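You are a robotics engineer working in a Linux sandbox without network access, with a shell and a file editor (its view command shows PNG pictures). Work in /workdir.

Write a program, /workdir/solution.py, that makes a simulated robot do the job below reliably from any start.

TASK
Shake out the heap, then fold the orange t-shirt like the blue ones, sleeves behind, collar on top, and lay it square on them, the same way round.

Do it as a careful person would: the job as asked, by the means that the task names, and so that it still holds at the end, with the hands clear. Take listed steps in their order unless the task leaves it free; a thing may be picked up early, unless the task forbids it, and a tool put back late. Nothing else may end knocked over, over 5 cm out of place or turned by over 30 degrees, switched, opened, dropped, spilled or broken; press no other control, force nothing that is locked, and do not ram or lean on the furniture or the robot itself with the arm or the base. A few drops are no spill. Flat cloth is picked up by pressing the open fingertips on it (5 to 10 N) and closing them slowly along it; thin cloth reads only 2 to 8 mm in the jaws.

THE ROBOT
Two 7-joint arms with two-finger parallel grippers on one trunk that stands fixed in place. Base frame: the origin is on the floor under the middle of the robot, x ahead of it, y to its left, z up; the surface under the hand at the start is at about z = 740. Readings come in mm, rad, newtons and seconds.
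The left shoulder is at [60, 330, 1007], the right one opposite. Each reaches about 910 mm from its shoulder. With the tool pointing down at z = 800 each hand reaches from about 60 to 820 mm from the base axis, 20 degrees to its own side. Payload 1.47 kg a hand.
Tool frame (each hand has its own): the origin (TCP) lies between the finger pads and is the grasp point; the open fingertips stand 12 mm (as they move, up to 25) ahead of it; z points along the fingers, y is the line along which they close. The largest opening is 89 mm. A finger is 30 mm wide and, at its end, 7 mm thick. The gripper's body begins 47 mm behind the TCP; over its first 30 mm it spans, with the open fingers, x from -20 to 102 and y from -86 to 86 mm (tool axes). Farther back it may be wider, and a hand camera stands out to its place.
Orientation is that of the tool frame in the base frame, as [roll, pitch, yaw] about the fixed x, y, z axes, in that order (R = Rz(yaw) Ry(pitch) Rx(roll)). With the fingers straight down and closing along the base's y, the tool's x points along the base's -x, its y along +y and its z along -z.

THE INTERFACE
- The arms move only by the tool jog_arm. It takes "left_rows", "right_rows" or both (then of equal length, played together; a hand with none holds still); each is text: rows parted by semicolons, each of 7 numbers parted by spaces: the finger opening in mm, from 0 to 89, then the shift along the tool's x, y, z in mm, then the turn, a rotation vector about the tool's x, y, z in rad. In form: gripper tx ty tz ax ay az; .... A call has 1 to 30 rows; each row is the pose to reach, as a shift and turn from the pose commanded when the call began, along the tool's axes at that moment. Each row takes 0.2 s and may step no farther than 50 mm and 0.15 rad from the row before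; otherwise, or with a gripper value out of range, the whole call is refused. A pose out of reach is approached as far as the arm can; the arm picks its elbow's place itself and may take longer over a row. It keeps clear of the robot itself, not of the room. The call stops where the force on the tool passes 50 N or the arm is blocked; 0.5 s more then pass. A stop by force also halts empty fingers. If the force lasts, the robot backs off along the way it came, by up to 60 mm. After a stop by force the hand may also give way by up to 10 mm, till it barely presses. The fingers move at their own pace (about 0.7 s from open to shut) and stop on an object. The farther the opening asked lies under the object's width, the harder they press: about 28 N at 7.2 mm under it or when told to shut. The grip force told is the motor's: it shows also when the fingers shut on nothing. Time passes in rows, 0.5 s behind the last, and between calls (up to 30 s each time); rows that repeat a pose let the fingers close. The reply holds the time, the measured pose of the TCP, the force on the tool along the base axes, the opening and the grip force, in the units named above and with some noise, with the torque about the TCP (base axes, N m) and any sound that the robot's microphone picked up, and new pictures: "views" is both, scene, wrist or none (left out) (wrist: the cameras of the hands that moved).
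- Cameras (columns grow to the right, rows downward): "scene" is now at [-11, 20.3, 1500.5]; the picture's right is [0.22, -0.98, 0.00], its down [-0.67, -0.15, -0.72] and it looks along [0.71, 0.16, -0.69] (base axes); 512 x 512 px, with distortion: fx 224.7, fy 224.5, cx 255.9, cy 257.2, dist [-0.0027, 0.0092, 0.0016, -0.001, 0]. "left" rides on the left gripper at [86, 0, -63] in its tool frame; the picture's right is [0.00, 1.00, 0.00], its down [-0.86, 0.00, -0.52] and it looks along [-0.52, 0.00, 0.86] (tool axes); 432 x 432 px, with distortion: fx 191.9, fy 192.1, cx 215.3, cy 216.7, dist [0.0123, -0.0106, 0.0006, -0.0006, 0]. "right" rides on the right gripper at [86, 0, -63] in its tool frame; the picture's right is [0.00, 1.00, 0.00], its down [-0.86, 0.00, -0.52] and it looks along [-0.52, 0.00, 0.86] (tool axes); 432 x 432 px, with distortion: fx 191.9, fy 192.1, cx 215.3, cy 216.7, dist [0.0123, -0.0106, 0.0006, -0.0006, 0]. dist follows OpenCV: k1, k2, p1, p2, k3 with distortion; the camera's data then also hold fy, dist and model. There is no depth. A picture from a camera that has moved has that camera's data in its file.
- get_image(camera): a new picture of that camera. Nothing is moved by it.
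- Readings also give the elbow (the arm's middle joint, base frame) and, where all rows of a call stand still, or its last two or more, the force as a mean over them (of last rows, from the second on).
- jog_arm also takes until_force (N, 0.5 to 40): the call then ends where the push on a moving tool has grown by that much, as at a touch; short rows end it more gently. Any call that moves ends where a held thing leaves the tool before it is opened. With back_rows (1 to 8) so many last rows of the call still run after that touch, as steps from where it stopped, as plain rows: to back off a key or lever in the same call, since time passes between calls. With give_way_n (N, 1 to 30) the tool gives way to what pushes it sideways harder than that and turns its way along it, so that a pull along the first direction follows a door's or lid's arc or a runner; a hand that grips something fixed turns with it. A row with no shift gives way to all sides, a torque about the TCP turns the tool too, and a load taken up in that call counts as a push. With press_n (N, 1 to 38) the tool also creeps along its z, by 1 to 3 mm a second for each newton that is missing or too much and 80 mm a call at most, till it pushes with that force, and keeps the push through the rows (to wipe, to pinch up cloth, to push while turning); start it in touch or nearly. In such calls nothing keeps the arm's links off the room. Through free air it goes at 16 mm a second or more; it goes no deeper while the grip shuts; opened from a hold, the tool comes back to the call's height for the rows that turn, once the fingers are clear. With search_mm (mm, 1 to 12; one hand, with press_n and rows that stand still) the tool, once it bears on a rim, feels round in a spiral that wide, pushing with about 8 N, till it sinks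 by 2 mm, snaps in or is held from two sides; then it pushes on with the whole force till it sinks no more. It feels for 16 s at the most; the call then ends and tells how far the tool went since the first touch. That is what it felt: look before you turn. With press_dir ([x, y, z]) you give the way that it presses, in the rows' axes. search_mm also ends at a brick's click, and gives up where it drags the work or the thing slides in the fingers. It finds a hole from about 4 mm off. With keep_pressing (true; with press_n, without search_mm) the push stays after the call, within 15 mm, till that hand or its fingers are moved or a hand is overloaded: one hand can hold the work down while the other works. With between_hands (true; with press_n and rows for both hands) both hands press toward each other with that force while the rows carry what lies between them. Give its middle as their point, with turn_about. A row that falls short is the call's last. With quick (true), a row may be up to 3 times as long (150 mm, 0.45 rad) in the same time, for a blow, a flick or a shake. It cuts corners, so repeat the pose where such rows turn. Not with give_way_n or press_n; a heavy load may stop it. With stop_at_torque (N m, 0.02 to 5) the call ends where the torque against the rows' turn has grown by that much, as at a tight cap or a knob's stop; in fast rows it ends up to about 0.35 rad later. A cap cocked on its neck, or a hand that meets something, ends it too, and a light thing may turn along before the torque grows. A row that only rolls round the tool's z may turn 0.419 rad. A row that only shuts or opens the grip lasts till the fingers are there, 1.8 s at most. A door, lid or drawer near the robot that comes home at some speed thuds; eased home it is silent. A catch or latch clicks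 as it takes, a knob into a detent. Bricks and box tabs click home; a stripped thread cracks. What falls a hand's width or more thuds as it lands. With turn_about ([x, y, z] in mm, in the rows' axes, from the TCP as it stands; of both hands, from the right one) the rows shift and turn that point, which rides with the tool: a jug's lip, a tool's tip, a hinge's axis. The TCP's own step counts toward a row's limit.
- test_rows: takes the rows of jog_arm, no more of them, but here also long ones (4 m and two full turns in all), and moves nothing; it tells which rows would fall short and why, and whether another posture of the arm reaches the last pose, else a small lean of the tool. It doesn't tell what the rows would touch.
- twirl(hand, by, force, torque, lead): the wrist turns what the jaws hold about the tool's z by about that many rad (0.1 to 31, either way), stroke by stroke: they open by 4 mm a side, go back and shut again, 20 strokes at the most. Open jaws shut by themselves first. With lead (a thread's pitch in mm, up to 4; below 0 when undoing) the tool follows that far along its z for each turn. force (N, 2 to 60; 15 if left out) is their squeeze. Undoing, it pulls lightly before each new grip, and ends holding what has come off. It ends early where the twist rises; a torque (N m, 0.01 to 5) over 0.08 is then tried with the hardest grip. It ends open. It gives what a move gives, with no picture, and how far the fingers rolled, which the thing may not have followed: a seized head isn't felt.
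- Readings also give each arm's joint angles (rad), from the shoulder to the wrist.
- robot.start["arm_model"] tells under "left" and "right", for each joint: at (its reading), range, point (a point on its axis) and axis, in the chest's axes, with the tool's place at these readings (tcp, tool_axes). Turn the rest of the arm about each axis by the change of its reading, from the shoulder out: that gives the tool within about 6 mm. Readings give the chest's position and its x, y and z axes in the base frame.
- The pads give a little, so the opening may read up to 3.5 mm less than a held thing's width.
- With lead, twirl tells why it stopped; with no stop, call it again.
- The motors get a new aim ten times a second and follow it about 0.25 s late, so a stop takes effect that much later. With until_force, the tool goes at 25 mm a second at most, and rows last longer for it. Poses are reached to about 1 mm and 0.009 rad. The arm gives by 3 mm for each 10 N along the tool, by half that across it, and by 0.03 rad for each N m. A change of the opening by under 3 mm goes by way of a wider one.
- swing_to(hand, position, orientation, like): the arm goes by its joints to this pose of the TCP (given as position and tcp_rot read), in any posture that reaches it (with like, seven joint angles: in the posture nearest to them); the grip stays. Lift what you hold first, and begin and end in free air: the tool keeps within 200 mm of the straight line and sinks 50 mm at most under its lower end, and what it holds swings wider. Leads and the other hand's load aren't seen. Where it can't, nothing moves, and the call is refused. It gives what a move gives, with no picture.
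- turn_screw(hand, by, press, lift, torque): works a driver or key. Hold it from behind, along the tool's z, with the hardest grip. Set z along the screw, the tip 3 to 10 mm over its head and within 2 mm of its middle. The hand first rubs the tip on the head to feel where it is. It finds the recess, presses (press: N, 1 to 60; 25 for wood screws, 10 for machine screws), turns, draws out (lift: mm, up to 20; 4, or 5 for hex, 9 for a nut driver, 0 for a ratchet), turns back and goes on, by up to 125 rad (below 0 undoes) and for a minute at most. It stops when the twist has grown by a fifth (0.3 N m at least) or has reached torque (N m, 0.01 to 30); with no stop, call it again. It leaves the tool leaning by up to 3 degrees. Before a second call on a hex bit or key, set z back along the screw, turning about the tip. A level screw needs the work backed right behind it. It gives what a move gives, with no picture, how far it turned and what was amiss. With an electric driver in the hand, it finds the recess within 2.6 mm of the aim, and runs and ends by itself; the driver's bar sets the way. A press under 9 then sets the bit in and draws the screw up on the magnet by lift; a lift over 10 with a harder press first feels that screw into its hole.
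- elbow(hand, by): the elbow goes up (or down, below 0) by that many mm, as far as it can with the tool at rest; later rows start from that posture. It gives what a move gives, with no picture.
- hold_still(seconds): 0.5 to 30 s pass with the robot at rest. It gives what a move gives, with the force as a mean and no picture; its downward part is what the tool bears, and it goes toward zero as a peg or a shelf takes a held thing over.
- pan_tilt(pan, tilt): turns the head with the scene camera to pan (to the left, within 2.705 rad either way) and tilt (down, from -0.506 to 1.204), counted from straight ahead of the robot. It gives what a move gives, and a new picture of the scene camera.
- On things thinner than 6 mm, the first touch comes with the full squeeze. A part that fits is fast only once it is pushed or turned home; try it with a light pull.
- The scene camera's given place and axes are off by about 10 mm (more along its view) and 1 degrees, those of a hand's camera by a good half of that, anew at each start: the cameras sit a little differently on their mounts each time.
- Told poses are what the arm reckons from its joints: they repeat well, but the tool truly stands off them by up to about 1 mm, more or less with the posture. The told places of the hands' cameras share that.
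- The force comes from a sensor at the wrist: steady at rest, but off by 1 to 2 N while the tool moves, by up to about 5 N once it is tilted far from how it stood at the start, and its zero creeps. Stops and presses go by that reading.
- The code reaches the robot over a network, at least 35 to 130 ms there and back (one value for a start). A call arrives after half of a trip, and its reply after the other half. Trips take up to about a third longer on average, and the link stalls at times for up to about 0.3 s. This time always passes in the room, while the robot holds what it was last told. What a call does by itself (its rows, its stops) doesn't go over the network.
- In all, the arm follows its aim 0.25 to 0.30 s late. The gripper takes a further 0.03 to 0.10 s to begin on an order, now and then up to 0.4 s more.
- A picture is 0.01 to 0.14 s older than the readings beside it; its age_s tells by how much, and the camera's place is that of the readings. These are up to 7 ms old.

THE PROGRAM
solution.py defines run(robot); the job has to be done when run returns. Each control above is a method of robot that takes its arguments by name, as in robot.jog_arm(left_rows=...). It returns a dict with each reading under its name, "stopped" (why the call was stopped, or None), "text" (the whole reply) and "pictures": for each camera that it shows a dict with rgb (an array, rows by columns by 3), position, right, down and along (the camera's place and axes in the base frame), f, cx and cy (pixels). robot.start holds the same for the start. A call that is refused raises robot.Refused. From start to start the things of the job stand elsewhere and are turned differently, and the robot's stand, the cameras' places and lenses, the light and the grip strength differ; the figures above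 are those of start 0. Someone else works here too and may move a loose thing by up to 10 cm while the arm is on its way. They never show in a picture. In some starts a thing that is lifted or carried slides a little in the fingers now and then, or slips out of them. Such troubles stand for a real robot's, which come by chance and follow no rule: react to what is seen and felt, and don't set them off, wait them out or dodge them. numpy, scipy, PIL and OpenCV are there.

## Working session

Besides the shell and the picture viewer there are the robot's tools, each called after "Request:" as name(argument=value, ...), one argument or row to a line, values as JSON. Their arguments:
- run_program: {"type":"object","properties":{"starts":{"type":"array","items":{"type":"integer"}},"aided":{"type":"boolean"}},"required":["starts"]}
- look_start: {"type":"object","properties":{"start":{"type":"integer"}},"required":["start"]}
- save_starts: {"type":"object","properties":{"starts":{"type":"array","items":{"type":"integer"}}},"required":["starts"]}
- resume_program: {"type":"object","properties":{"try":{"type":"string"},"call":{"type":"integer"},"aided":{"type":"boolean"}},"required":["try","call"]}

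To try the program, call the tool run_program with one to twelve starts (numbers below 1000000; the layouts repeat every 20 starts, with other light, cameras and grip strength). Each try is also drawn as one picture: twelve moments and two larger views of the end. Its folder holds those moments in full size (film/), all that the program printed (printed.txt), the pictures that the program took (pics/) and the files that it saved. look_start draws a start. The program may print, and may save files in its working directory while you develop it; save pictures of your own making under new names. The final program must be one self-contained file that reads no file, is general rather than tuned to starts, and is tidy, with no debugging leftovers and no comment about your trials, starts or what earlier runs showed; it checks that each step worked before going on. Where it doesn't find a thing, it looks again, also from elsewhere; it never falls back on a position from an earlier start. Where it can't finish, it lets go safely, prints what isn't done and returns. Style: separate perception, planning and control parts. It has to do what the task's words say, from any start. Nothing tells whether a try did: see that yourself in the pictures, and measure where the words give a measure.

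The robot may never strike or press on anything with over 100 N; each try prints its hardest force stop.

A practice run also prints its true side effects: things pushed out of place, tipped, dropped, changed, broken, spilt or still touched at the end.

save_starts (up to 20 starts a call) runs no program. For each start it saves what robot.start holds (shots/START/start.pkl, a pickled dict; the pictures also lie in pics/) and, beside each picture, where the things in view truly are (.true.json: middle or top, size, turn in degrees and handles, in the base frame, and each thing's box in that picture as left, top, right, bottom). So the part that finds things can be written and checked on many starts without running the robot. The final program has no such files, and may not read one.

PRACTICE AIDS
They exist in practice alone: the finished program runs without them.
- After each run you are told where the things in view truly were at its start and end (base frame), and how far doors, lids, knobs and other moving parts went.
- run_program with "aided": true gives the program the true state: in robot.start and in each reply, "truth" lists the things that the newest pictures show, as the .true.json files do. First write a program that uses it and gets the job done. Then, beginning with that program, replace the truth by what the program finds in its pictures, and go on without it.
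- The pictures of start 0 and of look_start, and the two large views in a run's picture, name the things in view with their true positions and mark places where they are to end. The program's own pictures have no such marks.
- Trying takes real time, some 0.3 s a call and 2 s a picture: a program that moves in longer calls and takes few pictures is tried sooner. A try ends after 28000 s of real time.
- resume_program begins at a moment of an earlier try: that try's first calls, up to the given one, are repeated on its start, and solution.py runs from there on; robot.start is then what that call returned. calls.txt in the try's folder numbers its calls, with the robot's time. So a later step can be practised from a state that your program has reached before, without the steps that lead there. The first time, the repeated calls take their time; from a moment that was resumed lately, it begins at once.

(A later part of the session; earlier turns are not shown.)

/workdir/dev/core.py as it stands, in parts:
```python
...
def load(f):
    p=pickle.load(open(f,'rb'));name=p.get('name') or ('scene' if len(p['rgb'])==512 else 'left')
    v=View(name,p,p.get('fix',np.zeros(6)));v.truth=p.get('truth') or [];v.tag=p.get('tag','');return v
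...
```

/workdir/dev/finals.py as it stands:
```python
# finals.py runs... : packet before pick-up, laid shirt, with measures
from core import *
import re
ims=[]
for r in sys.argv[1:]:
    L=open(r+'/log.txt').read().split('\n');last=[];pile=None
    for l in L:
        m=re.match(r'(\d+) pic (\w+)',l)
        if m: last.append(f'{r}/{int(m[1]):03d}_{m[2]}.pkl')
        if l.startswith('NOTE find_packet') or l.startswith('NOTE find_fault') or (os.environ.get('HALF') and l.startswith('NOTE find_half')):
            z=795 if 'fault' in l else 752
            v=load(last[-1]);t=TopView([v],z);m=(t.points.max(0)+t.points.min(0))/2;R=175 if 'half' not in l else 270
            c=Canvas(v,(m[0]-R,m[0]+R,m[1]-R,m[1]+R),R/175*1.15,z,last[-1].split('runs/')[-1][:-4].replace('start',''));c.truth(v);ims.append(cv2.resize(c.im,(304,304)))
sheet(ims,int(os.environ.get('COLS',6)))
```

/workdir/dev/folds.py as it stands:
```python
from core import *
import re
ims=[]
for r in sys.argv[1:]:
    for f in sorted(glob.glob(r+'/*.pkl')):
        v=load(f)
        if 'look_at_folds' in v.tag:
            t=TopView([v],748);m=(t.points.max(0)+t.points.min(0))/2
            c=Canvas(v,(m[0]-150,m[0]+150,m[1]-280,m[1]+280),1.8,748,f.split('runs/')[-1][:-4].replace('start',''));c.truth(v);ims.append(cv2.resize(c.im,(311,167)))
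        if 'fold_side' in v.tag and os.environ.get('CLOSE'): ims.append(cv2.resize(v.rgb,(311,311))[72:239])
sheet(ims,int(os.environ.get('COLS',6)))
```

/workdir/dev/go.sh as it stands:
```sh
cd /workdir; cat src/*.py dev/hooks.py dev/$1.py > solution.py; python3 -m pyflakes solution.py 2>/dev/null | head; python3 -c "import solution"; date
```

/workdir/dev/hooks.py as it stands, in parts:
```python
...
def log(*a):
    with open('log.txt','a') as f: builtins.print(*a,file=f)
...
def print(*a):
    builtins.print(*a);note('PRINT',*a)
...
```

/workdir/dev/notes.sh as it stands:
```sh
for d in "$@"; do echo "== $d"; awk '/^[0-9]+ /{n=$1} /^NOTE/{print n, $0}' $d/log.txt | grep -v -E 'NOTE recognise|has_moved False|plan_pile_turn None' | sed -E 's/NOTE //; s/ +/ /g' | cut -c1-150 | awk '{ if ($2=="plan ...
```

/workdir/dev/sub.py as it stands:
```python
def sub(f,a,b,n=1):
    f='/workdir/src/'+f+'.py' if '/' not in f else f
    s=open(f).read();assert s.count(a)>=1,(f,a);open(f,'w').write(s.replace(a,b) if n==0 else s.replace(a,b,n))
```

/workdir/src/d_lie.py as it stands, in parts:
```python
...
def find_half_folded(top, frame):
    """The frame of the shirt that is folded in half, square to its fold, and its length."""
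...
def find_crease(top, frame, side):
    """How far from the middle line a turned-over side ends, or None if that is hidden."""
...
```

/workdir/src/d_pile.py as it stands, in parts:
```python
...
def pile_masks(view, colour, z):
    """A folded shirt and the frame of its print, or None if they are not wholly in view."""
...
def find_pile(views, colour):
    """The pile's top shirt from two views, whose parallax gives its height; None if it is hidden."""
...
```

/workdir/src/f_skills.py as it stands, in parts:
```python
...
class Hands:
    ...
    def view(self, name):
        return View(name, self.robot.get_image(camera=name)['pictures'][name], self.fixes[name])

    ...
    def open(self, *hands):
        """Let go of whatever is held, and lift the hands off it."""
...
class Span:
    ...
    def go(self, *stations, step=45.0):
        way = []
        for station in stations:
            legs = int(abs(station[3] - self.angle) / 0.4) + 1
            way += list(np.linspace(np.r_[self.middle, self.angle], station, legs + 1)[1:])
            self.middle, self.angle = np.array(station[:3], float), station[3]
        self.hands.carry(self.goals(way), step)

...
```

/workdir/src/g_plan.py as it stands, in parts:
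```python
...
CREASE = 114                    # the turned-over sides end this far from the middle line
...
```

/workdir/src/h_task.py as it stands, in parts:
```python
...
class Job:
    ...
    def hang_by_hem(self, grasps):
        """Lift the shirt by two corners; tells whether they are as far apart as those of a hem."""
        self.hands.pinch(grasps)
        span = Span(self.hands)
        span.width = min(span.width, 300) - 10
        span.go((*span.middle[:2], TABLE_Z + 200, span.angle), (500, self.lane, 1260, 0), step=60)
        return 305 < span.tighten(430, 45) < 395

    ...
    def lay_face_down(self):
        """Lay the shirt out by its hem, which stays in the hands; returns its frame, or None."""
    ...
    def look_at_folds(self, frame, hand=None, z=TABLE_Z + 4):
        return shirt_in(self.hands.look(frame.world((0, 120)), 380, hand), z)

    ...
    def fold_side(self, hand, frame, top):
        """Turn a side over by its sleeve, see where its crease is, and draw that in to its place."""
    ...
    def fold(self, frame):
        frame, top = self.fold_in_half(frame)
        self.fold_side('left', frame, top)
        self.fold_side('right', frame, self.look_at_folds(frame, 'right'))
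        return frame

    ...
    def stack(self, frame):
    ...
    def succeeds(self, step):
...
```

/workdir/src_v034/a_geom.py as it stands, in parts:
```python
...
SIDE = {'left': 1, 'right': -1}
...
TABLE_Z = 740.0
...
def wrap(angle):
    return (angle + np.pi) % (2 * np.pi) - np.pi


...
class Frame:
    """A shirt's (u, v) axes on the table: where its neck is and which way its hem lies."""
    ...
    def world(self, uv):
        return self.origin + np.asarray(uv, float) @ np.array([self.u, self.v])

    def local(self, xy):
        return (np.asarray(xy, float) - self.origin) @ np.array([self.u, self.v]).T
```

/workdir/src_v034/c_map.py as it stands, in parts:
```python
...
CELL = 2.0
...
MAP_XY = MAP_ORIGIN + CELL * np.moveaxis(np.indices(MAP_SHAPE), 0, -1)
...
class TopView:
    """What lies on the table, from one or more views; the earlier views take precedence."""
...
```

View /workdir/pics/a.png

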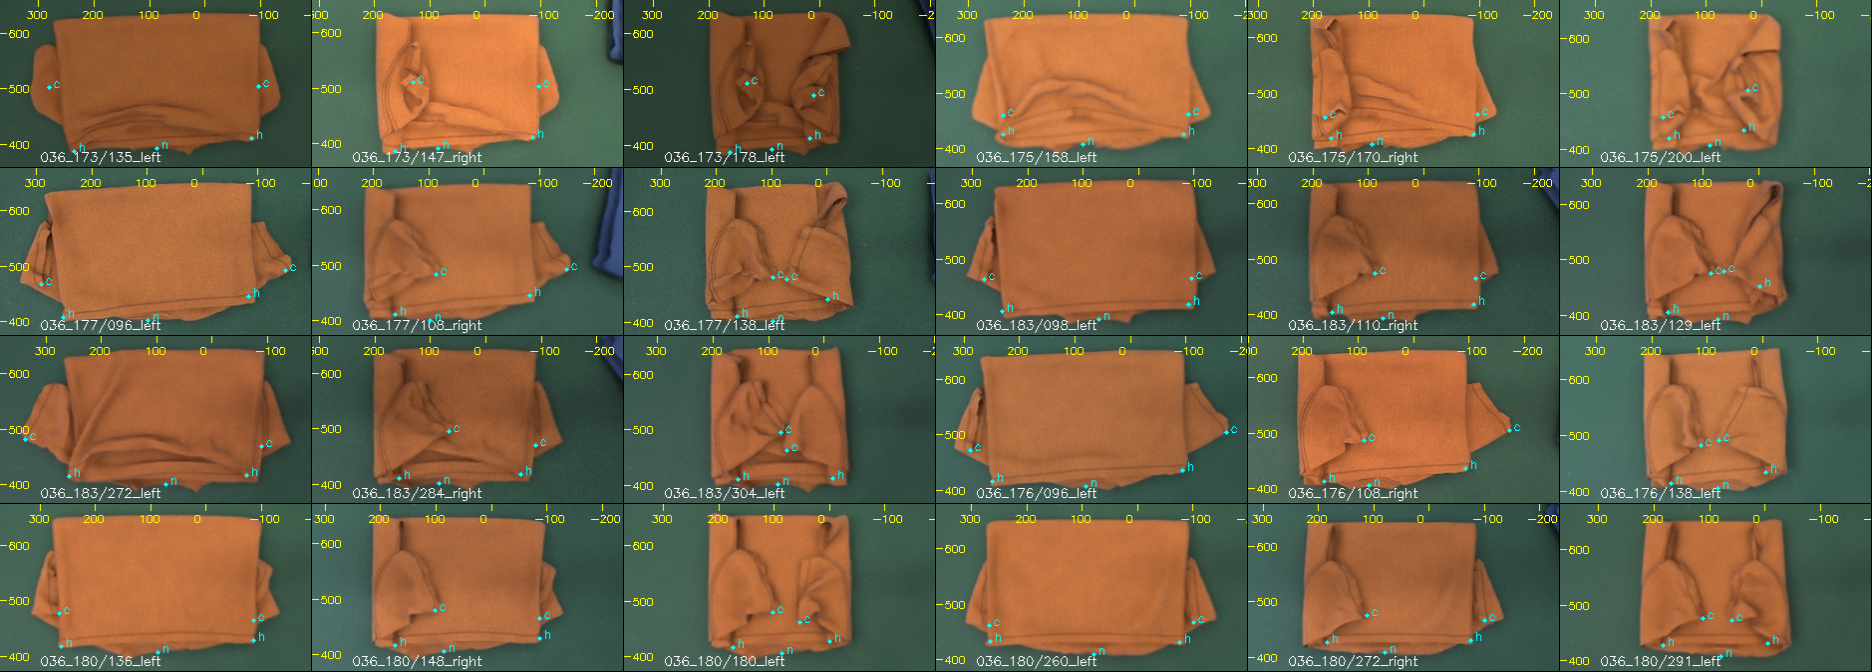

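```bash
cd /workdir/dev; python3 - <<'E'
from core import *
for r in ('172','178','179','183'):
    fs=sorted(glob.glob(f'../runs/036_start{r}/*.pkl'))
    v=load(fs[-1])
    for t in v.truth:
        if 'orange' in t['name']: print(r,t)
print([t for t in v.truth if 'orange' not in t['name']])
E
cat e28.py; ls ../runs/036_start173 | head -50; nproc
```

```text
172 {'name': 'orange club t-shirt', 'centre': [461.0, -341.0, 794.0], 'corners': [[348.0, -240.0, 795.0], [358.0, -448.0, 795.0], [585.0, -441.0, 789.0], [562.0, -225.0, 792.0]], 'top_z': 814.0, 'own_corners': [[563.0, -294.0, 787.0], [575.0, -380.0, 788.0], [510.0, -409.0, 782.0], [451.0, -264.0, 782.0]], 'lies_open': 0.3, 'neck': [584.0, -327.0, 785.0]}
178 {'name': 'orange club t-shirt', 'centre': [506.0, -302.0, 795.0], 'corners': [[381.0, -381.0, 796.0], [614.0, -414.0, 781.0], [650.0, -243.0, 771.0], [423.0, -186.0, 800.0]], 'top_z': 816.0, 'own_corners': [[620.0, -297.0, 791.0], [606.0, -370.0, 787.0], [513.0, -342.0, 782.0], [506.0, -240.0, 784.0]], 'lies_open': 0.27, 'neck': [622.0, -334.0, 792.0]}
179 {'name': 'orange club t-shirt', 'centre': [476.0, -364.0, 794.0], 'corners': [[335.0, -410.0, 794.0], [554.0, -500.0, 789.0], [626.0, -343.0, 790.0], [426.0, -226.0, 794.0]], 'top_z': 818.0, 'own_corners': [[598.0, -376.0, 794.0], [566.0, -467.0, 789.0], [450.0, -397.0, 782.0], [502.0, -305.0, 782.0]], 'lies_open': 0.28, 'neck': [591.0, -418.0, 794.0]}
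183 {'name': 'orange club t-shirt', 'centre': [601.0, -345.0, 796.0], 'corners': [[462.0, -299.0, 805.0], [561.0, -492.0, 794.0], [758.0, -384.0, 783.0], [650.0, -212.0, 792.0]], 'top_z': 821.0, 'own_corners': [[664.0, -283.0, 789.0], [727.0, -370.0, 785.0], [633.0, -346.0, 785.0], [570.0, -313.0, 782.0]], 'lies_open': 0.3, 'neck': [716.0, -294.0, 786.0]}
[{'name': 'folded club t-shirt', 'centre': [610.0, -345.0, 771.0], 'size': [215.0, 244.0, 21.0], 'yaw': -62.0, 'tilt': 0, 'foot_top_z': [761.0, 781.0]}, {'name': 'folded club t-shirt', 'centre': [615.0, -340.0, 750.0], 'size': [215.0, 244.0, 21.0], 'yaw': -63.0, 'tilt': 0, 'foot_top_z': [738.0, 762.0]}]
def fwd(job):
    hem=np.array([840,job.lane]);span=Span(job.hands);span.width=min(span.width,HEM_SPAN)
    span.shake()
    span.go(*[(350,job.lane,1260,0)]*2)
    span.go((390,job.lane,1200,0),(770,job.lane,830,0),(*hem,800,0),step=110)
    top=shirt_in(job.hands.glance());find_laid_out(top,hem)
    return span
def run(robot):
    job=Job(robot)
    top=job.survey();kind,grasps=plan_lift(top,recognise(top),lambda *a:True)
    job.hands.park(*HANDS);job.hang_by_hem(grasps)
    span=Span(job.hands);span.width=min(span.width,HEM_SPAN);span.shake()
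    note('print',shows_print(TopView([job.hands.glance()],TABLE_Z+150)))
    job.change_hands(span);job.hands.glance()
    span=fwd(job)
    for k in range(2):
        span.go((700,job.lane,1050,0),(700,job.lane,1260,0),step=60);span.go((700,job.lane,1260,0),(700,job.lane,1260,0))
        job.hands.glance()
        span.go((670,job.lane,1200,0),(370,job.lane,850,0),(320,job.lane,800,0),step=110 if k else 45)
        job.hands.glance()
        span.go((400,job.lane,1000,0),(500,job.lane,1260,0),step=60)
        job.hands.glance()
        span=fwd(job)
    job.fold_in_half(Frame((390,100),0))
003_left.pkl
004_right.pkl
006_left.pkl
007_right.pkl
009_left.pkl
010_right.pkl
012_left.pkl
013_right.pkl
015_scene.pkl
017_scene.pkl
018_scene.pkl
020_left.pkl
023_left.pkl
032_scene.pkl
033_scene.pkl
035_right.pkl
038_left.pkl
044_left.pkl
054_scene.pkl
056_left.pkl
058_left.pkl
064_scene.pkl
066_right.pkl
068_right.pkl
078_scene.pkl
080_left.pkl
083_left.pkl
084_right.pkl
094_scene.pkl
096_left.pkl
099_left.pkl
100_right.pkl
107_scene.pkl
114_left.pkl
117_left.pkl
118_right.pkl
127_scene.pkl
135_left.pkl
137_left.pkl
141_scene.pkl
147_right.pkl
149_right.pkl
153_scene.pkl
158_scene.pkl
160_right.pkl
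163_right.pkl
170_scene.pkl
172_right.pkl
175_right.pkl
178_left.pkl
2
```

```bash
cd /workdir/dev; python3 folds.py ../runs/035_* ; python3 -c "
import cv2;print(cv2.imread('../pics/a.png').shape)"; diff <(sed -n '/def fold_side/,/def fold(/p' ../src_v034/h_task.py) <(sed -n '/def fold_side/,/def fold(/p' ../src/h_task.py); sh notes.sh ../runs/035_* | grep -E "==|packet|fault"
```

```text
(168, 1872, 3)
1a2
>         """Turn a side over by its sleeve, see where its crease is, and draw that in to its place."""
5,7c6,12
<         held = frame.local(self.hands.pinch({hand: grasp})[hand])
<         end = at(frame.world((2 * side * CREASE - held[0], held[1])), TABLE_Z + 28)
<         self.hands.turn_over({hand: (end, self.arms.state[hand][3])}, rise=0.35, tilt=0.5)
---
>         u, v = frame.local(self.hands.pinch({hand: grasp})[hand])
>         over = frame.world((2 * side * CREASE - u, v))
>         self.hands.turn_over({hand: (at(over, TABLE_Z + 34), self.arms.state[hand][3])}, rise=0.35, tilt=0)
>         crease = find_crease(shirt_in(self.hands.glance(), TABLE_Z + 14), frame, side)
>         excess = 16 if crease is None else np.clip(crease - CREASE, -5, 45)
>         end = over + grasp.inward * 2 * excess
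>         self.hands.carry({hand: [Goal(at(end, TABLE_Z + 28), lean=-grasp.inward * 0.5)]}, step=20)
== ../runs/035_start170
```

```bash
cd /workdir/dev; grep -n "^CREASE" ../src_v034/g_plan.py; sh notes.sh ../runs/034_* | grep -E "==|packet|fault"; python3 finals.py ../runs/034_* ../runs/036_*; python3 -c "
import cv2;print(cv2.imread('../pics/a.png').shape)"
```

```text
7:CREASE = 94                     # the sides are turned over about this line
== ../runs/034_start160
324 find_packet [390.2 119.1] -0.017 242.406 254.485 0.863
== ../runs/034_start161
180 find_packet [397.4 126.6] -0.035 238.284 253.455 0.921
204 find_fault None edges [ 1.4 -0.5] [12.7 12.2] 0.006
== ../runs/034_start162
139 find_packet [382.8 96.6] 0.004 228.354 260.573 0.9
166 find_fault is not a rectangle edges [3.6 1.6] [1. 6.4] -0.042
303 find_packet [372.7 83. ] 0.021 205.227 253.893 0.916
329 find_fault does not show its collar in the middle edges [15.7 1.6] [-1.5 -2.1] 0.038
== ../runs/034_start163
234 find_packet [374.1 69.6] 0.019 207.489 251.984 0.934
259 find_fault is not of the size of the blue ones edges [7.7 2. ] [-13. 3.1] -0.063
== ../runs/034_start164
119 find_packet [381.1 49.1] 0.07 234.025 253.942 0.916
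143 find_fault is not a rectangle edges [-8. 7.4] [-7.4 10.4] -0.046
282 find_packet [370.6 91.7] 0.019 203.098 258.857 0.931
307 find_fault is not of the size of the blue ones edges [11.9 -1.3] [-22.2 -11.5] 0.006
== ../runs/034_start165
107 find_packet [390. 120.3] 0.017 248.78 251.129 0.923
132 find_fault None edges [-11.9 4.5] [10. 13.7] -0.026
== ../runs/034_start166
120 find_packet [388.1 116.5] -0.02 225.539 257.064 0.918
144 find_fault None edges [ 4.5 -12.3] [0.8 2.1] 0.031
== ../runs/034_start167
123 find_packet [387.3 95.7] -0.006 227.905 260.303 0.929
148 find_fault is not of the size of the blue ones edges [10. -2.5] [-15.7 -2.1] 0.004
== ../runs/034_start168
== ../runs/034_start169
== ../runs/034_start170
151 find_packet [387.4 106.5] -0.032 220.738 248.494 0.937
176 find_fault None edges [-1.8 11. ] [-5.3 5.8] -0.045
== ../runs/034_start171
(2440, 1830, 3)
```

View /workdir/pics/a.png

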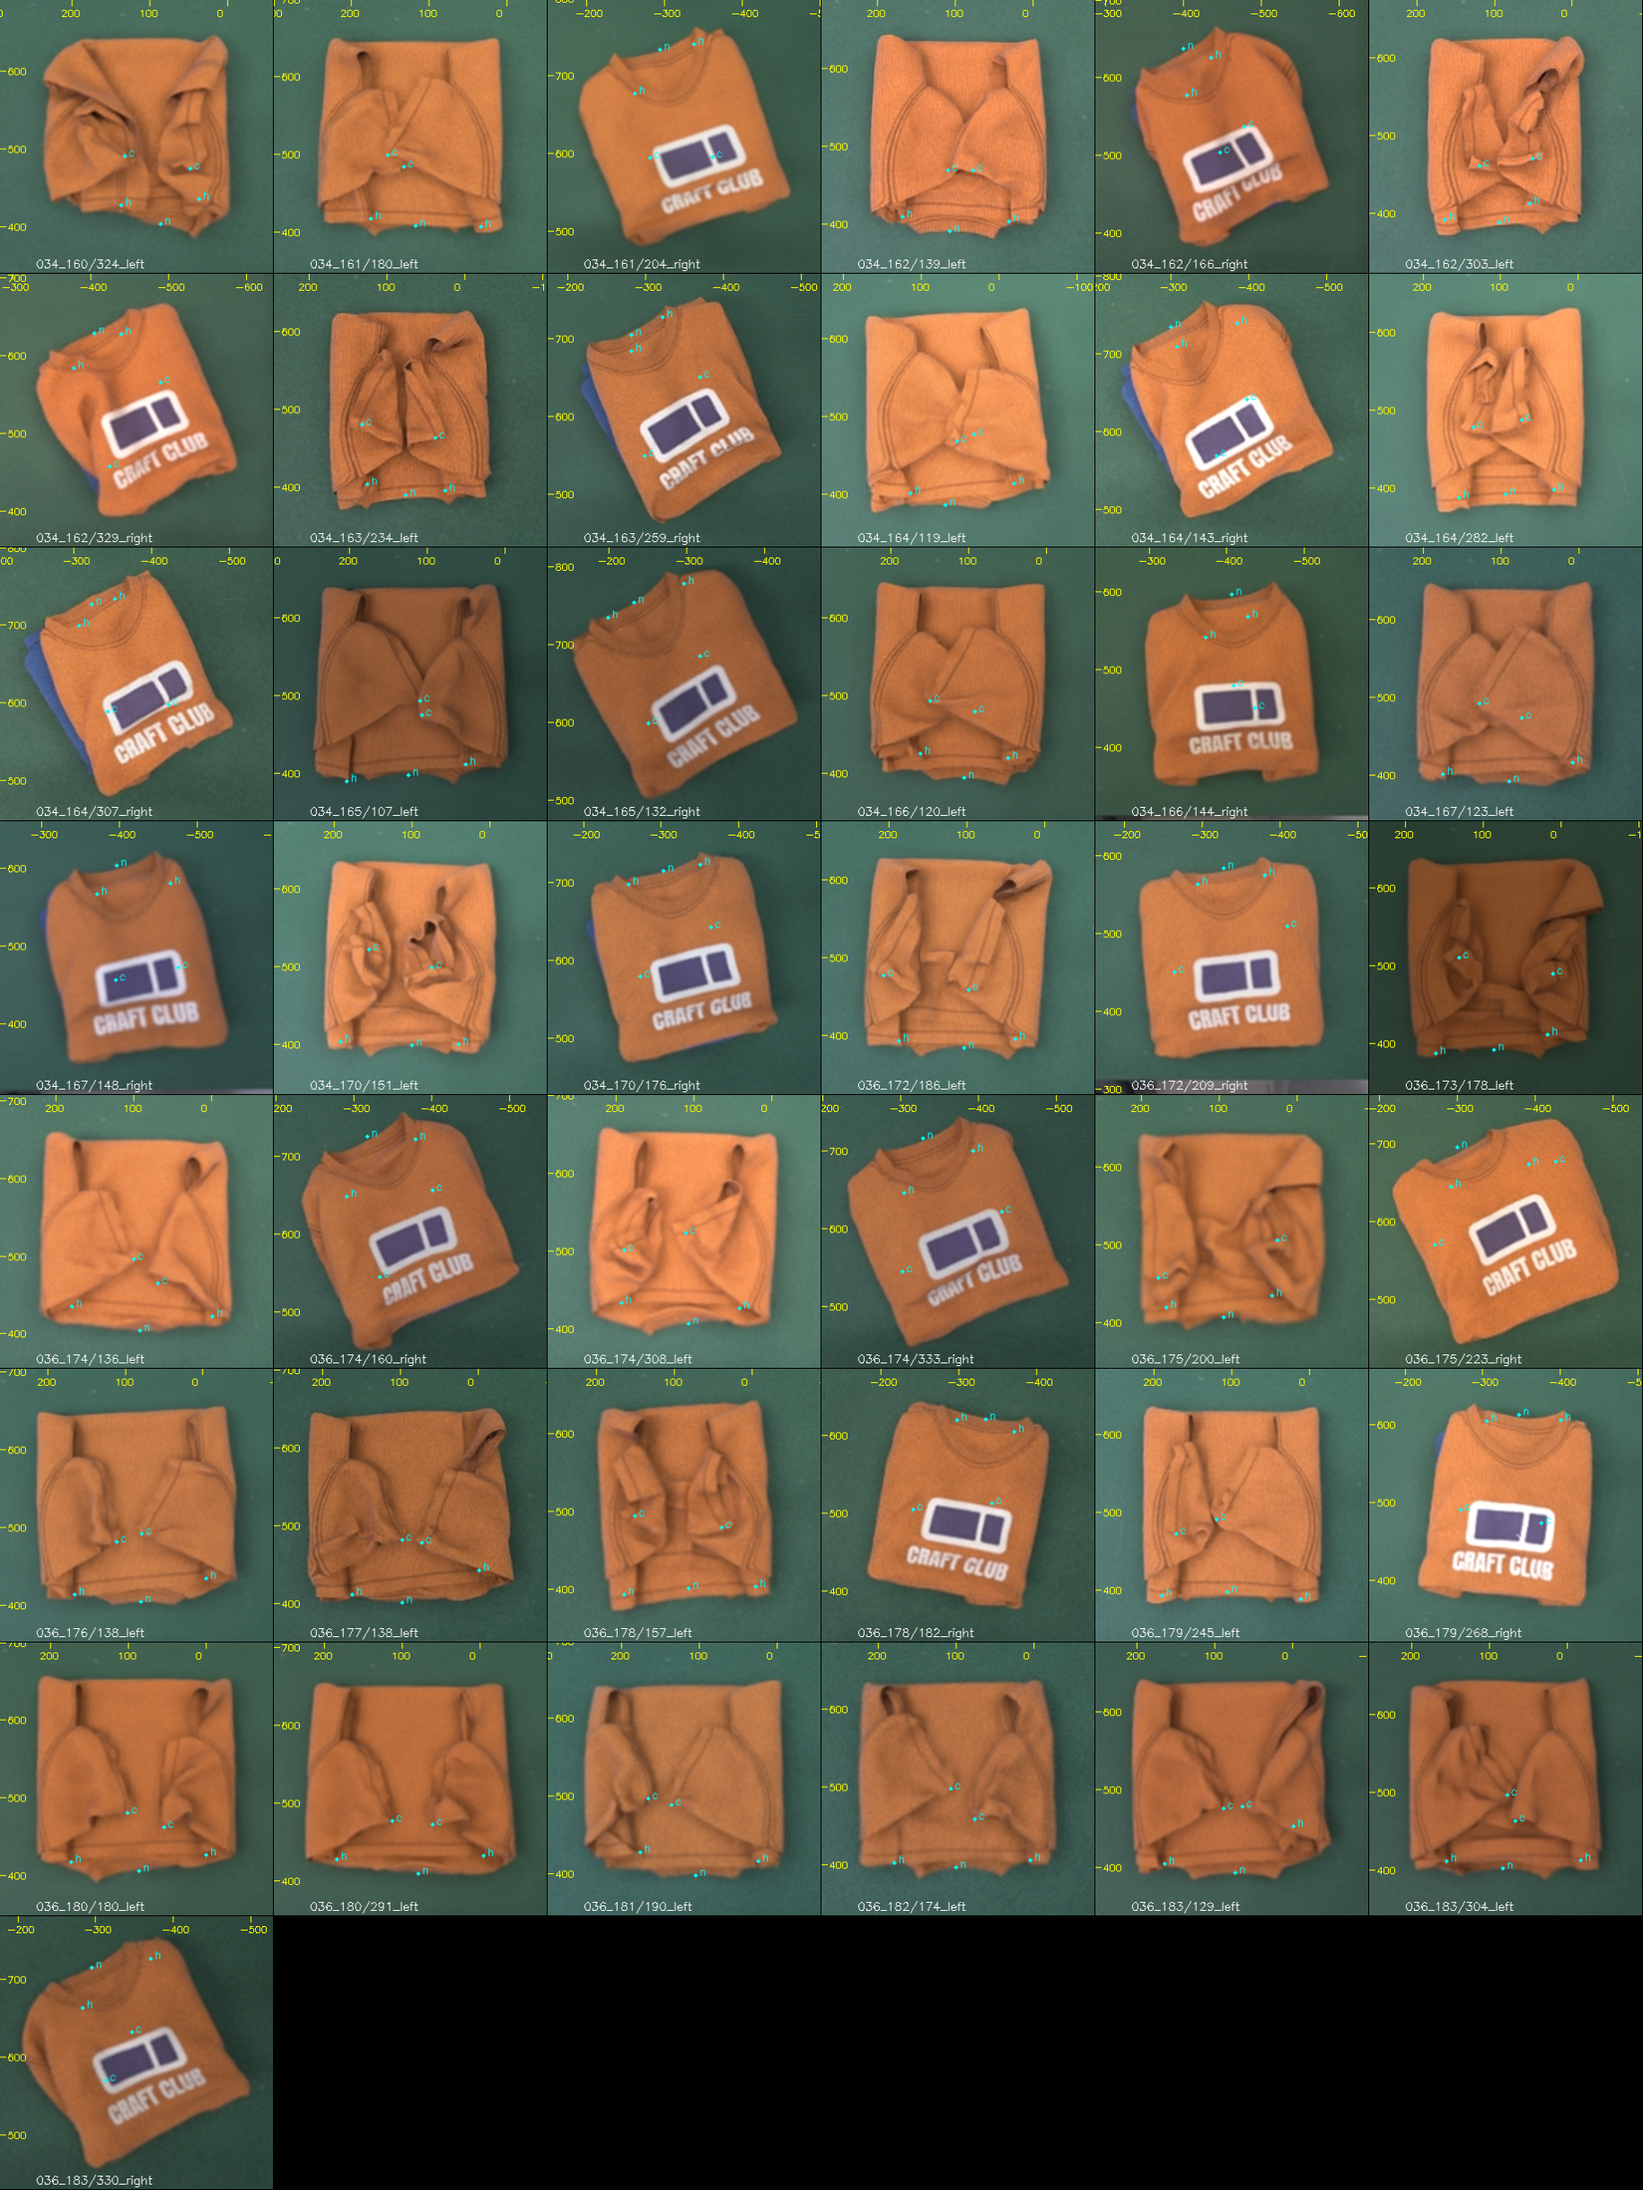

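```bash
cd /workdir/dev; cat rec2.py; python3 rec2.py ../runs/036_* ../runs/034_* 2>&1 | sort -k3 | head -150; grep -h -A1 "NOTE recognise" ../runs/036_start{176,177,179}/log.txt | cut -c1-200
```

```text
from core import *
import re
from multiprocessing import Pool
def one(f):
    v=load(f);top=TopView([v]);t=[t for t in v.truth if 'orange' in t['name']]
    if not t or top.area<0.45*SHIRT_AREA: return None
    oc=np.array(t[0]['own_corners'])[:,:2]
    fits=[(*fit_outline(top.cloth,shape,np.arange(0,2*np.pi,0.25)),lie,plain) for shape,lie,plain in patterns()]
    k=int(np.argmax([x[1] for x in fits]));frame,score,(kind,corners),plain=fits[k]
    outward={'hem':(1,1),'cuffs':(1,-0.3)}[kind]
    cs=[top.extreme(frame.u*outward[0]*np.sign(c[0])+frame.v*outward[1],frame.world(c)) for c in corners]
    def err(cs,T): return min(max(distance(cs[0],T[0]),distance(cs[1],T[1])),max(distance(cs[0],T[1]),distance(cs[1],T[0])))
    e=err(cs,oc[:2] if kind=='hem' else oc[2:])
    cf=find_cuffs(top)
    other=max([x[1] for x in fits if x[2].kind!=kind])
    return (f[8:].replace('start',''),int(top.area/1000),k,kind,round(score,3),round(other,3),int(e),int(distance(*cs)),int(err(cf,oc[2:])) if cf else None)
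fs=[]
for r in sys.argv[1:]:
    for l in open(r+'/log.txt'):
        m=re.match(r'(\d+) pic (left|right) look/survey',l)
        if m: fs.append(f'{r}/{int(m[1]):03d}_{m[2]}.pkl')
with Pool(2) as p: R=[x for x in p.map(one,fs) if x]
for x in sorted(R,key=lambda x:-x[4]): print(*x)
034_169/054_left.pkl 147 0 hem 0.813 0.74 33 329 None
036_176/305_left.pkl 152 0 hem 0.844 0.736 53 238 None
034_169/154_left.pkl 151 0 hem 0.847 0.713 55 316 16
036_173/096_left.pkl 137 1 hem 0.868 0.748 2 349 None
034_166/073_left.pkl 136 1 hem 0.872 0.745 2 343 None
036_176/076_left.pkl 137 1 hem 0.875 0.742 5 348 None
036_174/073_left.pkl 136 1 hem 0.875 0.753 10 347 None
036_183/075_left.pkl 137 1 hem 0.877 0.745 8 343 None
036_178/073_left.pkl 132 1 hem 0.882 0.717 7 354 None
036_172/115_left.pkl 138 1 hem 0.885 0.702 2 349 None
036_180/240_left.pkl 138 1 hem 0.886 0.726 3 349 None
036_177/075_left.pkl 137 1 hem 0.888 0.729 12 350 None
036_175/117_left.pkl 138 1 hem 0.89 0.732 3 344 None
034_163/169_left.pkl 136 1 hem 0.899 0.712 6 348 None
036_179/158_left.pkl 145 1 hem 0.903 0.705 3 345 None
034_167/075_left.pkl 150 1 hem 0.912 0.717 9 351 None
036_181/139_left.pkl 144 1 hem 0.916 0.699 16 343 None
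034_169/170_left.pkl 156 1 hem 0.919 0.684 7 352 None
036_183/231_left.pkl 145 1 hem 0.921 0.728 9 345 None
036_177/258_left.pkl 141 1 hem 0.922 0.725 8 344 None
036_174/231_left.pkl 145 1 hem 0.934 0.714 2 353 None
036_180/059_left.pkl 84 10 hem 0.754 0.665 14 349 None
036_175/058_left.pkl 90 10 hem 0.8 0.71 14 327 None
036_182/058_left.pkl 89 10 hem 0.808 0.727 146 285 None
036_173/221_left.pkl 95 10 hem 0.812 0.77 348 347 None
034_164/200_left.pkl 98 10 hem 0.839 0.786 162 260 13
034_160/057_left.pkl 109 10 hem 0.851 0.843 117 346 None
036_177/242_left.pkl 105 10 hem 0.877 0.861 112 371 None
034_165/058_left.pkl 104 10 hem 0.891 0.782 18 341 None
034_164/058_left.pkl 104 10 hem 0.894 0.782 11 347 None
036_182/095_left.pkl 101 10 hem 0.894 0.82 78 337 58
036_179/095_left.pkl 101 10 hem 0.896 0.819 177 324 None
036_183/215_left.pkl 103 10 hem 0.904 0.861 85 364 55
036_177/181_left.pkl 102 10 hem 0.909 0.809 27 351 None
034_167/057_left.pkl 110 10 hem 0.914 0.839 70 346 80
036_180/097_left.pkl 125 11 cuffs 0.883 0.823 14 541 15
036_176/060_left.pkl 122 11 cuffs 0.895 0.833 9 539 11
036_180/223_left.pkl 120 11 cuffs 0.909 0.849 17 531 15
036_183/057_left.pkl 123 11 cuffs 0.923 0.831 11 529 15
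036_174/057_left.pkl 123 11 cuffs 0.938 0.832 14 529 14
036_182/218_left.pkl 111 12 cuffs 0.871 0.869 182 466 None
034_166/057_left.pkl 129 12 cuffs 0.902 0.817 16 534 16
034_162/061_left.pkl 131 12 cuffs 0.903 0.809 15 540 16
036_173/080_left.pkl 131 12 cuffs 0.905 0.81 17 530 18
034_162/222_left.pkl 113 12 cuffs 0.905 0.851 14 525 15
036_178/057_left.pkl 117 12 cuffs 0.927 0.858 38 493 39
036_175/100_left.pkl 120 12 cuffs 0.928 0.847 17 534 17
036_172/099_left.pkl 123 12 cuffs 0.945 0.837 20 535 19
034_163/152_left.pkl 120 12 cuffs 0.953 0.85 20 513 20
034_160/167_left.pkl 92 2 hem 0.793 0.723 24 320 None
034_160/176_left.pkl 92 2 hem 0.795 0.724 24 323 None
036_181/101_left.pkl 105 2 hem 0.825 0.753 345 349 None
036_182/242_left.pkl 117 2 hem 0.862 0.803 330 268 None
034_160/141_left.pkl 123 3 hem 0.857 0.734 27 322 None
034_162/079_left.pkl 133 3 hem 0.864 0.757 6 343 None
034_162/238_left.pkl 134 3 hem 0.869 0.738 3 353 None
036_180/115_left.pkl 137 3 hem 0.871 0.756 4 352 None
034_164/218_left.pkl 136 4 hem 0.87 0.756 3 348 None
036_182/111_left.pkl 127 4 hem 0.872 0.724 7 341 None
034_170/073_left.pkl 125 4 hem 0.887 0.762 3 353 None
034_167/242_left.pkl 119 4 hem 0.888 0.84 8 353 None
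034_168/154_left.pkl 137 5 hem 0.819 0.781 415 260 None
034_160/078_left.pkl 149 5 hem 0.9 0.696 6 342 None
034_161/093_left.pkl 148 5 hem 0.903 0.713 11 352 None
036_179/113_left.pkl 154 5 hem 0.921 0.69 3 346 None
034_161/133_left.pkl 160 5 hem 0.93 0.682 2 349 9
036_177/204_left.pkl 150 6 hem 0.886 0.709 14 323 104
034_167/226_left.pkl 149 6 hem 0.887 0.715 7 351 105
034_168/123_left.pkl 125 7 hem 0.855 0.773 77 320 None
034_168/059_left.pkl 111 7 hem 0.884 0.729 430 295 None
034_168/085_left.pkl 120 8 hem 0.8 0.739 392 287 None
036_179/058_left.pkl 103 8 hem 0.826 0.746 59 258 None
036_176/211_left.pkl 101 8 hem 0.835 0.745 81 303 None
034_163/058_left.pkl 102 8 hem 0.85 0.737 7 341 None
034_169/124_left.pkl 84 9 hem 0.769 0.679 457 341 None
034_168/193_left.pkl 85 9 hem 0.799 0.706 136 312 None
036_181/062_left.pkl 90 9 hem 0.799 0.747 356 375 None
036_172/057_left.pkl 91 9 hem 0.806 0.752 316 318 None
034_161/075_left.pkl 91 9 hem 0.837 0.765 343 343 None
034_161/065_left.pkl 91 9 hem 0.837 0.765 344 344 None
036_176/344_left.pkl 90 9 hem 0.844 0.751 169 325 None
034_160/229_left.pkl 94 9 hem 0.855 0.748 23 313 None
036_183/175_left.pkl 109 9 hem 0.866 0.799 165 223 None
036_177/057_left.pkl 112 9 hem 0.87 0.842 352 364 28
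034_167/207_left.pkl 109 9 hem 0.882 0.855 161 398 None
034_170/057_left.pkl 107 9 hem 0.886 0.857 53 353 39
034_160/124_left.pkl 110 9 hem 0.888 0.887 117 376 67
036_176/287_left.pkl 107 9 hem 0.909 0.838 216 370 None
036_174/214_left.pkl 112 9 hem 0.909 0.87 91 367 None
NOTE recognise 31952.0 []
NOTE plan_lift None
--
NOTE recognise 122812.0 [('cuffs', [[727.0, -149.0], [396.0, 279.0]]), ('cuffs', [[395.0, 277.0], [725.0, -150.0]])]
NOTE plan_lift cuffs
--
NOTE recognise 137192.0 [('hem', [[390.0, -32.0], [382.0, 316.0]])]
NOTE plan_lift hem
--
NOTE recognise 61576.0 []
NOTE plan_lift None
--
NOTE recognise 37704.0 []
NOTE plan_lift None
--
NOTE recognise 39160.0 []
NOTE plan_lift None
--
NOTE recognise 101848.0 []
NOTE plan_lift None
--
NOTE recognise 76296.0 []
NOTE plan_lift None
--
NOTE recognise 107496.0 [('hem', [[732.0, -120.0], [472.0, 144.0]])]
NOTE plan_lift hem
--
NOTE recognise 152688.0 [('hem', [[777.0, -75.0], [538.0, -83.0]])]
NOTE plan_lift None
--
NOTE recognise 90420.0 [('hem', [[722.0, -144.0], [490.0, 83.0]])]
NOTE plan_lift hem
--
NOTE recognise 32288.0 []
NOTE plan_lift None
--
NOTE recognise 112448.0 [('cuffs', [[727.0, -137.0], [490.0, 324.0]]), ('cuffs', [[488.0, 323.0], [724.0, -138.0]])]
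NOTE plan_lift cuffs
--
NOTE recognise 137504.0 [('hem', [[418.0, -34.0], [399.0, 316.0]])]
NOTE plan_lift hem
--
NOTE recognise 61856.0 []
NOTE plan_lift None
--
NOTE recognise 102996.0 [('hem', [[452.0, 223.0], [712.0, 460.0]])]
NOTE plan_lift hem
--
NOTE recognise 150908.0 [('hem', [[488.0, 441.0], [806.0, 387.0]]), ('cuffs', [[801.0, 32.0], [365.0, 88.0]])]
NOTE plan_lift None
--
NOTE recognise 105664.0 [('cuffs', [[439.0, 212.0], [745.0, -108.0]])]
NOTE plan_lift cuffs
--
NOTE recognise 141504.0 [('hem', [[398.0, -5.0], [426.0, 338.0]])]
NOTE plan_lift hem
--
NOTE recognise 31260.0 []
NOTE plan_lift None
--
NOTE recognise 103684.0 []
NOTE plan_lift None
--
NOTE recognise 101824.0 [('hem', [[462.0, 197.0], [716.0, 398.0]])]
NOTE plan_lift hem
--
NOTE recognise 154628.0 [('hem', [[457.0, 368.0], [796.0, 298.0]])]
NOTE plan_lift None
--
NOTE recognise 145216.0 [('hem', [[370.0, -24.0], [378.0, 320.0]])]
NOTE plan_lift hem
```

```bash
cd /workdir/dev; cp -r ../src ../src_v036; python3 - <<'E'
from sub import sub
sub('g_plan','''CREASE = 114                    # the turned-over sides end this far from the middle line
''','''CREASE = 114                    # the turned-over sides end this far from the middle line
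SIDE_GRIP = 140                 # a side is turned over by its edge this far below the neck
''')
sub('g_plan','frame.world((side * 200, 120))','frame.world((side * 200, SIDE_GRIP))')
sub('g_plan','''def plan_packet_grasps(''','''def plan_draw_in(crease, wanted):
    """How far to draw a turned-over side inward, given that its crease rolls out again once let go."""
    slack = 0 if crease is None else crease - CREASE
    return 2 * np.clip(12 + 1.5 * slack + CREASE - wanted, 0, 28)


def plan_packet_grasps(''')
sub('h_task','''    def fold_side(self, hand, frame, top):''','''    def fold_side(self, hand, frame, top, wanted):''')
sub('h_task','''        excess = 16 if crease is None else np.clip(crease - CREASE, -5, 45)
        end = over + grasp.inward * 2 * excess
''','''        end = over + grasp.inward * plan_draw_in(crease, wanted)
''')
sub('h_task','''        self.fold_side('left', frame, top)
        self.fold_side('right', frame, self.look_at_folds(frame, 'right'))
''','''        self.fold_side('left', frame, top, CREASE)
        top = self.look_at_folds(frame, 'right')
        excess = (find_crease(top, frame, SIDE['left']) or CREASE) - CREASE
        self.fold_side('right', frame, top, CREASE - 0.6 * excess)
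''')
sub('h_task','quarter, start, end = np.pi / 2, self.lane - 220, 130','quarter, start, end = np.pi / 2, self.lane - 220, 100')
sub('h_task','''            elif self.hang_by_hem(grasps) and (frame := self.lay_face_down()):
                return frame
''','''            elif not self.hang_by_hem(grasps):
                kind = None
            elif frame := self.lay_face_down():
                return frame
''')
E
python3 - <<'E'
from core import *
import re
# first side's crease as seen in the look after it, vs final edge
for r in sorted(glob.glob('../runs/036_*')):
    frame=None
    for l in open(r+'/log.txt'):
        if l.startswith('NOTE find_half_folded'):
            n=[float(x) for x in re.findall(r'-?[\d.]+',l[21:])];frame=Frame(n[:2],n[2])
        m=re.match(r'(\d+) pic (\w+) (\S+)',l)
        if m and m[3] in('look/look_at_folds/fold','look/look_at_folds/stack'):
            v=load(f'{r}/{int(m[1]):03d}_{m[2]}.pkl')
            print(r[-3:],m[1],m[3][-5:],[ (None if c is None else round(c,1)) for z in (744,752) for s in (1,-1) for c in [find_crease(TopView([v],z),frame,s)]])
E
```

```text
172 165 /fold [np.float64(117.8), None, np.float64(115.2), None]
172 186 stack [np.float64(125.9), np.float64(104.5), np.float64(123.1), np.float64(102.2)]
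173 147 /fold [np.float64(114.2), None, np.float64(112.0), None]
173 178 stack [np.float64(114.4), np.float64(119.0), np.float64(112.1), np.float64(116.2)]
174 106 /fold [np.float64(122.1), None, np.float64(120.0), None]
174 136 stack [np.float64(122.1), np.float64(124.5), np.float64(120.1), np.float64(121.6)]
174 289 /fold [np.float64(121.2), None, np.float64(118.8), None]
174 308 stack [np.float64(122.5), np.float64(118.6), np.float64(119.4), np.float64(116.4)]
175 170 /fold [np.float64(117.0), None, np.float64(114.7), None]
175 200 stack [np.float64(115.2), np.float64(123.8), np.float64(112.9), np.float64(120.7)]
176 108 /fold [np.float64(129.9), None, np.float64(126.9), None]
176 138 stack [np.float64(133.5), np.float64(123.3), np.float64(130.4), np.float64(120.5)]
177 108 /fold [np.float64(127.5), None, np.float64(124.0), None]
177 138 stack [np.float64(129.8), np.float64(132.3), np.float64(127.4), np.float64(129.6)]
178 126 /fold [np.float64(112.7), None, np.float64(110.0), None]
178 157 stack [np.float64(114.3), np.float64(107.0), np.float64(111.8), np.float64(104.9)]
179 215 /fold [np.float64(113.8), None, np.float64(111.1), None]
179 245 stack [np.float64(111.8), np.float64(120.9), np.float64(109.8), np.float64(118.2)]
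180 148 /fold [np.float64(129.7), None, np.float64(125.7), None]
180 180 stack [np.float64(131.7), np.float64(128.3), np.float64(129.7), np.float64(124.4)]
180 272 /fold [np.float64(137.8), None, np.float64(134.5), None]
180 291 stack [np.float64(135.0), np.float64(133.4), np.float64(132.1), np.float64(130.5)]
181 171 /fold [np.float64(128.9), None, np.float64(126.2), None]
181 190 stack [np.float64(150.7), np.float64(108.1), np.float64(147.8), np.float64(105.7)]
182 143 /fold [np.float64(124.1), None, np.float64(121.6), None]
182 174 stack [np.float64(127.5), np.float64(128.0), np.float64(124.5), np.float64(125.0)]
183 110 /fold [np.float64(131.8), None, np.float64(129.4), None]
183 129 stack [np.float64(131.8), np.float64(120.4), np.float64(128.5), np.float64(117.7)]
183 284 /fold [np.float64(122.3), None, np.float64(120.3), None]
183 304 stack [np.float64(124.3), np.float64(123.9), np.float64(122.1), np.float64(121.3)]
```

```bash
cd /workdir/dev; python3 - <<'E'
from sub import sub
sub('h_task',"top = self.look_at_folds(frame, 'right')","top = self.look_at_folds(frame, 'right', TABLE_Z + 12)")
sub('d_pile','''"""A folded shirt and the frame of its print, or None if they are not wholly in view."""''','''"""A folded shirt, the frame of its print and the words below that; None unless all are in view."""''')
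sub('d_pile','''    if not patch.any() or not seen[ndimage.binary_dilation(shirt, iterations=3)].all():
        return None
    return shirt, patch
''','''    if not patch.any() or not seen[ndimage.binary_dilation(shirt, iterations=3)].all():
        return None
    gap = ndimage.distance_transform_edt(~patch) * CELL
    words = white & (gap > 6) & (gap < 40) & ndimage.binary_erosion(shirt, iterations=3)
    return (shirt, patch, words) if words.any() else None
''')
sub('d_pile',"for _, patch in masks]","for _, patch, _ in masks]")
sub('d_pile',"up *= np.sign(up @ (MAP_XY[shirt].mean(0) - patch.mean(0)))","up *= np.sign(up @ (patch.mean(0) - MAP_XY[masks[0][2] | masks[1][2]].mean(0)))")
E
cat > tp2.py <<'E'
from core import *
import re
from multiprocessing import Pool
def one(a):
    fs,old=a
    vs=[load(f) for f in fs];out=[]
    for col in (is_blue,is_orange):
        try: p=find_pile(vs,col)
        except Exception as e: p=None;print(e)
        if p and abs(p.frame.origin-old[:2]).max()<20:
            m=[pile_masks(v,col,p.top-14) for v in vs]
            w=p.frame.local(MAP_XY[m[0][2]|m[1][2]])
            return fs[0][8:],col.__name__,round(float(wrap(p.frame.angle-old[2])),2),np.round(w.mean(0)-p.print).tolist(),len(w)
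    return fs[0][8:],'NONE',old.tolist()
A=[]
for r in sys.argv[1:]:
    last=[]
    for l in open(r+'/log.txt'):
        m=re.match(r'(\d+) pic (\w+)',l)
        if m: last.append(f'{r}/{int(m[1]):03d}_{m[2]}.pkl')
        if l.startswith('NOTE find_pile ['): A.append((last[-2:],np.array([float(x) for x in re.findall(r'-?[\d.]+',l[15:])][:3])))
with Pool(2) as p:
    for x in p.map(one,A): print(*x)
E
python3 tp2.py ../runs/036_* ../runs/034_* | awk '{print $2,$3,$4,$5,$6,$1}' | sort | column -c 200
```

```text
bash: column: command not found
```

```bash
cd /workdir/dev; python3 tp2.py ../runs/036_* ../runs/034_* | sed 's/start//;s/_right.pkl//' | awk '{print $2,$3,$4,$5,$6,$1}' | sort | paste - - - 
```

```text
is_blue -0.0 [-0.0, -54.0] 838 034_161/174	is_blue -0.0 [-1.0, -53.0] 719 036_175/194	is_blue -0.0 [-1.0, -53.0] 730 034_166/114
is_blue -0.0 [-1.0, -54.0] 750 036_182/156	is_blue -0.0 [-1.0, -54.0] 776 036_181/184	is_blue -0.0 [-1.0, -54.0] 779 034_163/228
is_blue -0.0 [-1.0, -54.0] 792 036_178/151	is_blue -0.0 [-1.0, -54.0] 808 036_174/119	is_blue -0.0 [-1.0, -54.0] 811 036_174/302
is_blue -0.0 [-1.0, -54.0] 813 036_179/228	is_blue -0.0 [-1.0, -54.0] 825 036_174/130	is_blue -0.0 [-1.0, -54.0] 831 036_183/298
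is_blue -0.0 [-1.0, -54.0] 837 036_177/297	is_blue -0.0 [-1.0, -55.0] 829 036_180/174	is_blue -0.0 [-2.0, -54.0] 784 036_182/168
is_blue -0.0 [-2.0, -54.0] 788 036_176/382	is_blue -0.0 [-2.0, -54.0] 796 034_170/145	is_blue -0.0 [-2.0, -54.0] 798 034_160/318
is_blue -0.0 [-2.0, -54.0] 806 036_180/301	is_blue -0.0 [-2.0, -54.0] 810 036_177/132	is_blue -0.0 [-2.0, -54.0] 811 034_164/113
is_blue -0.0 [-2.0, -54.0] 825 034_162/133	is_blue -0.0 [-2.0, -54.0] 826 036_180/285	is_blue -0.0 [-2.0, -54.0] 831 034_167/117
is_blue -0.0 [-3.0, -54.0] 764 036_173/160	is_blue 0.0 [-0.0, -54.0] 793 036_180/162	is_blue 0.0 [-1.0, -53.0] 757 036_173/172
is_blue 0.0 [-1.0, -54.0] 767 036_176/132	is_blue 0.0 [-1.0, -54.0] 815 036_177/121	is_blue 0.0 [-1.0, -54.0] 829 034_165/101
is_blue 0.0 [-2.0, -54.0] 709 034_160/334	is_blue 0.0 [-2.0, -54.0] 720 036_175/183	is_blue 0.0 [-2.0, -54.0] 794 034_164/102
is_blue 0.0 [-2.0, -54.0] 794 036_178/140	is_blue 0.0 [-2.0, -54.0] 795 036_179/239	is_blue 0.0 [-2.0, -54.0] 799 036_172/180
is_blue 0.0 [-2.0, -54.0] 811 034_160/307	is_blue 0.0 [-2.0, -54.0] 815 034_162/120	is_blue 0.0 [-2.0, -54.0] 815 034_162/297
is_blue 0.0 [-2.0, -54.0] 815 034_164/276	is_blue 0.0 [-2.0, -54.0] 815 034_170/134	is_blue 0.0 [-2.0, -54.0] 819 036_183/123
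is_blue 0.0 [-3.0, -54.0] 783 036_176/121	is_blue 0.0 [-5.0, -54.0] 714 036_173/249	is_orange -0.0 [-0.0, -49.0] 733 034_167/145
is_orange -0.0 [-2.0, -51.0] 759 034_165/129	is_orange -0.0 [-3.0, -46.0] 512 034_166/141	is_orange -0.0 [-3.0, -49.0] 757 034_164/316
is_orange -0.0 [-6.0, -47.0] 573 034_163/256	is_orange -0.0 [0.0, -49.0] 720 034_164/304	is_orange -0.0 [2.0, -49.0] 696 036_179/279
is_orange -0.0 [3.0, -50.0] 608 034_162/326	is_orange -0.0 [7.0, -51.0] 695 036_174/157	is_orange 0.0 [-0.0, -49.0] 628 034_170/187
is_orange 0.0 [-1.0, -47.0] 581 036_174/344	is_orange 0.0 [-1.0, -48.0] 555 036_174/330	is_orange 0.0 [-6.0, -48.0] 576 034_161/201
is_orange 0.0 [0.0, -49.0] 609 034_170/173	is_orange 0.0 [1.0, -50.0] 660 036_172/206	is_orange 0.0 [10.0, -45.0] 482 034_162/163
is_orange 0.0 [2.0, -48.0] 668 034_164/140	is_orange 0.0 [2.0, -50.0] 621 036_178/179	is_orange 0.0 [4.0, -50.0] 682 036_179/265
is_orange 0.0 [5.0, -51.0] 732 036_183/327	is_orange 3.14 [-4.0, -53.0] 675 036_175/220	is_orange 3.14 [-6.0, -53.0] 674 036_175/232
```

```bash
cd /workdir/dev; cat > e29.py <<'E'
def run(robot):
    job=Job(robot)
    top=job.look_at_folds(Frame((395,85),0))
    frame=Frame((395,85),0)
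    for _ in range(2): frame,length=find_half_folded(top,frame)
    job.fold_in_half=lambda f:(frame,top)
    job.succeeds(lambda:job.stack(job.fold(frame)))
E
sh go.sh e29; ls cal | wc -l; sed -n 90,100p ../runs/036_start177/calls.txt | cut -c1-150; grep -n "^9[3-8] " ../runs/036_start177/log.txt | cut -c1-150
```

```text
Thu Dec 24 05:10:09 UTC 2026
59
90 134.2 s jog_arm
91 135.8 s jog_arm
92 137.7 s jog_arm
93 139.5 s jog_arm
94 141.2 s swing_to
95 142.4 s jog_arm
96 142.4 s get_image
97 144.2 s jog_arm
98 144.3 s get_image
99 145.6 s jog_arm
100 147.8 s jog_arm
105:93 [1154s sim 139.5] park/look/look_at_folds l:[399, 402, 1050] w40.0 F[-0.5, 0.0, 0.5] j[-0.2 -0.5 -0.   2.2 -0.   1.4 -0.2] r:[399, -401, 1052] 
106:94 [1155s sim 141.2] swing/park/look l:[399, 402, 1050] w40.0 F[-0.4, -0.2, 0.3] j[-0.2 -0.5 -0.   2.2 -0.   1.4 -0.2] r:[400, -400, 1050] w40.0 F
107:95 [1156s sim 142.4] look/look_at_folds/fold_in_half l:[440, 92, 1007] w88.3 F[0.0, -0.2, -0.1] j[-0.  -0.4  0.6  2.3  0.1  0.9  0.6]
108:96 pic left look/look_at_folds/fold_in_half [[408.0, 252.0, 749.0], [446.0, -82.0, 751.0], [493.0, -148.0, 756.0], [468.0, 292.0, 755.0]] [403.0, 
110:97 [1158s sim 144.2] reach/pinch_once/pinch l:[506, 332, 799] w42.8 F[-0.3, 0.1, 0.3] j[-0.3  0.2  0.3  2.3 -0.1  0.7  0.1]
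111:98 pic left pinch_once/pinch/fold_side [[408.0, 252.0, 749.0], [446.0, -82.0, 751.0], [493.0, -148.0, 756.0], [468.0, 292.0, 755.0]] [403.0, 99.0,
```

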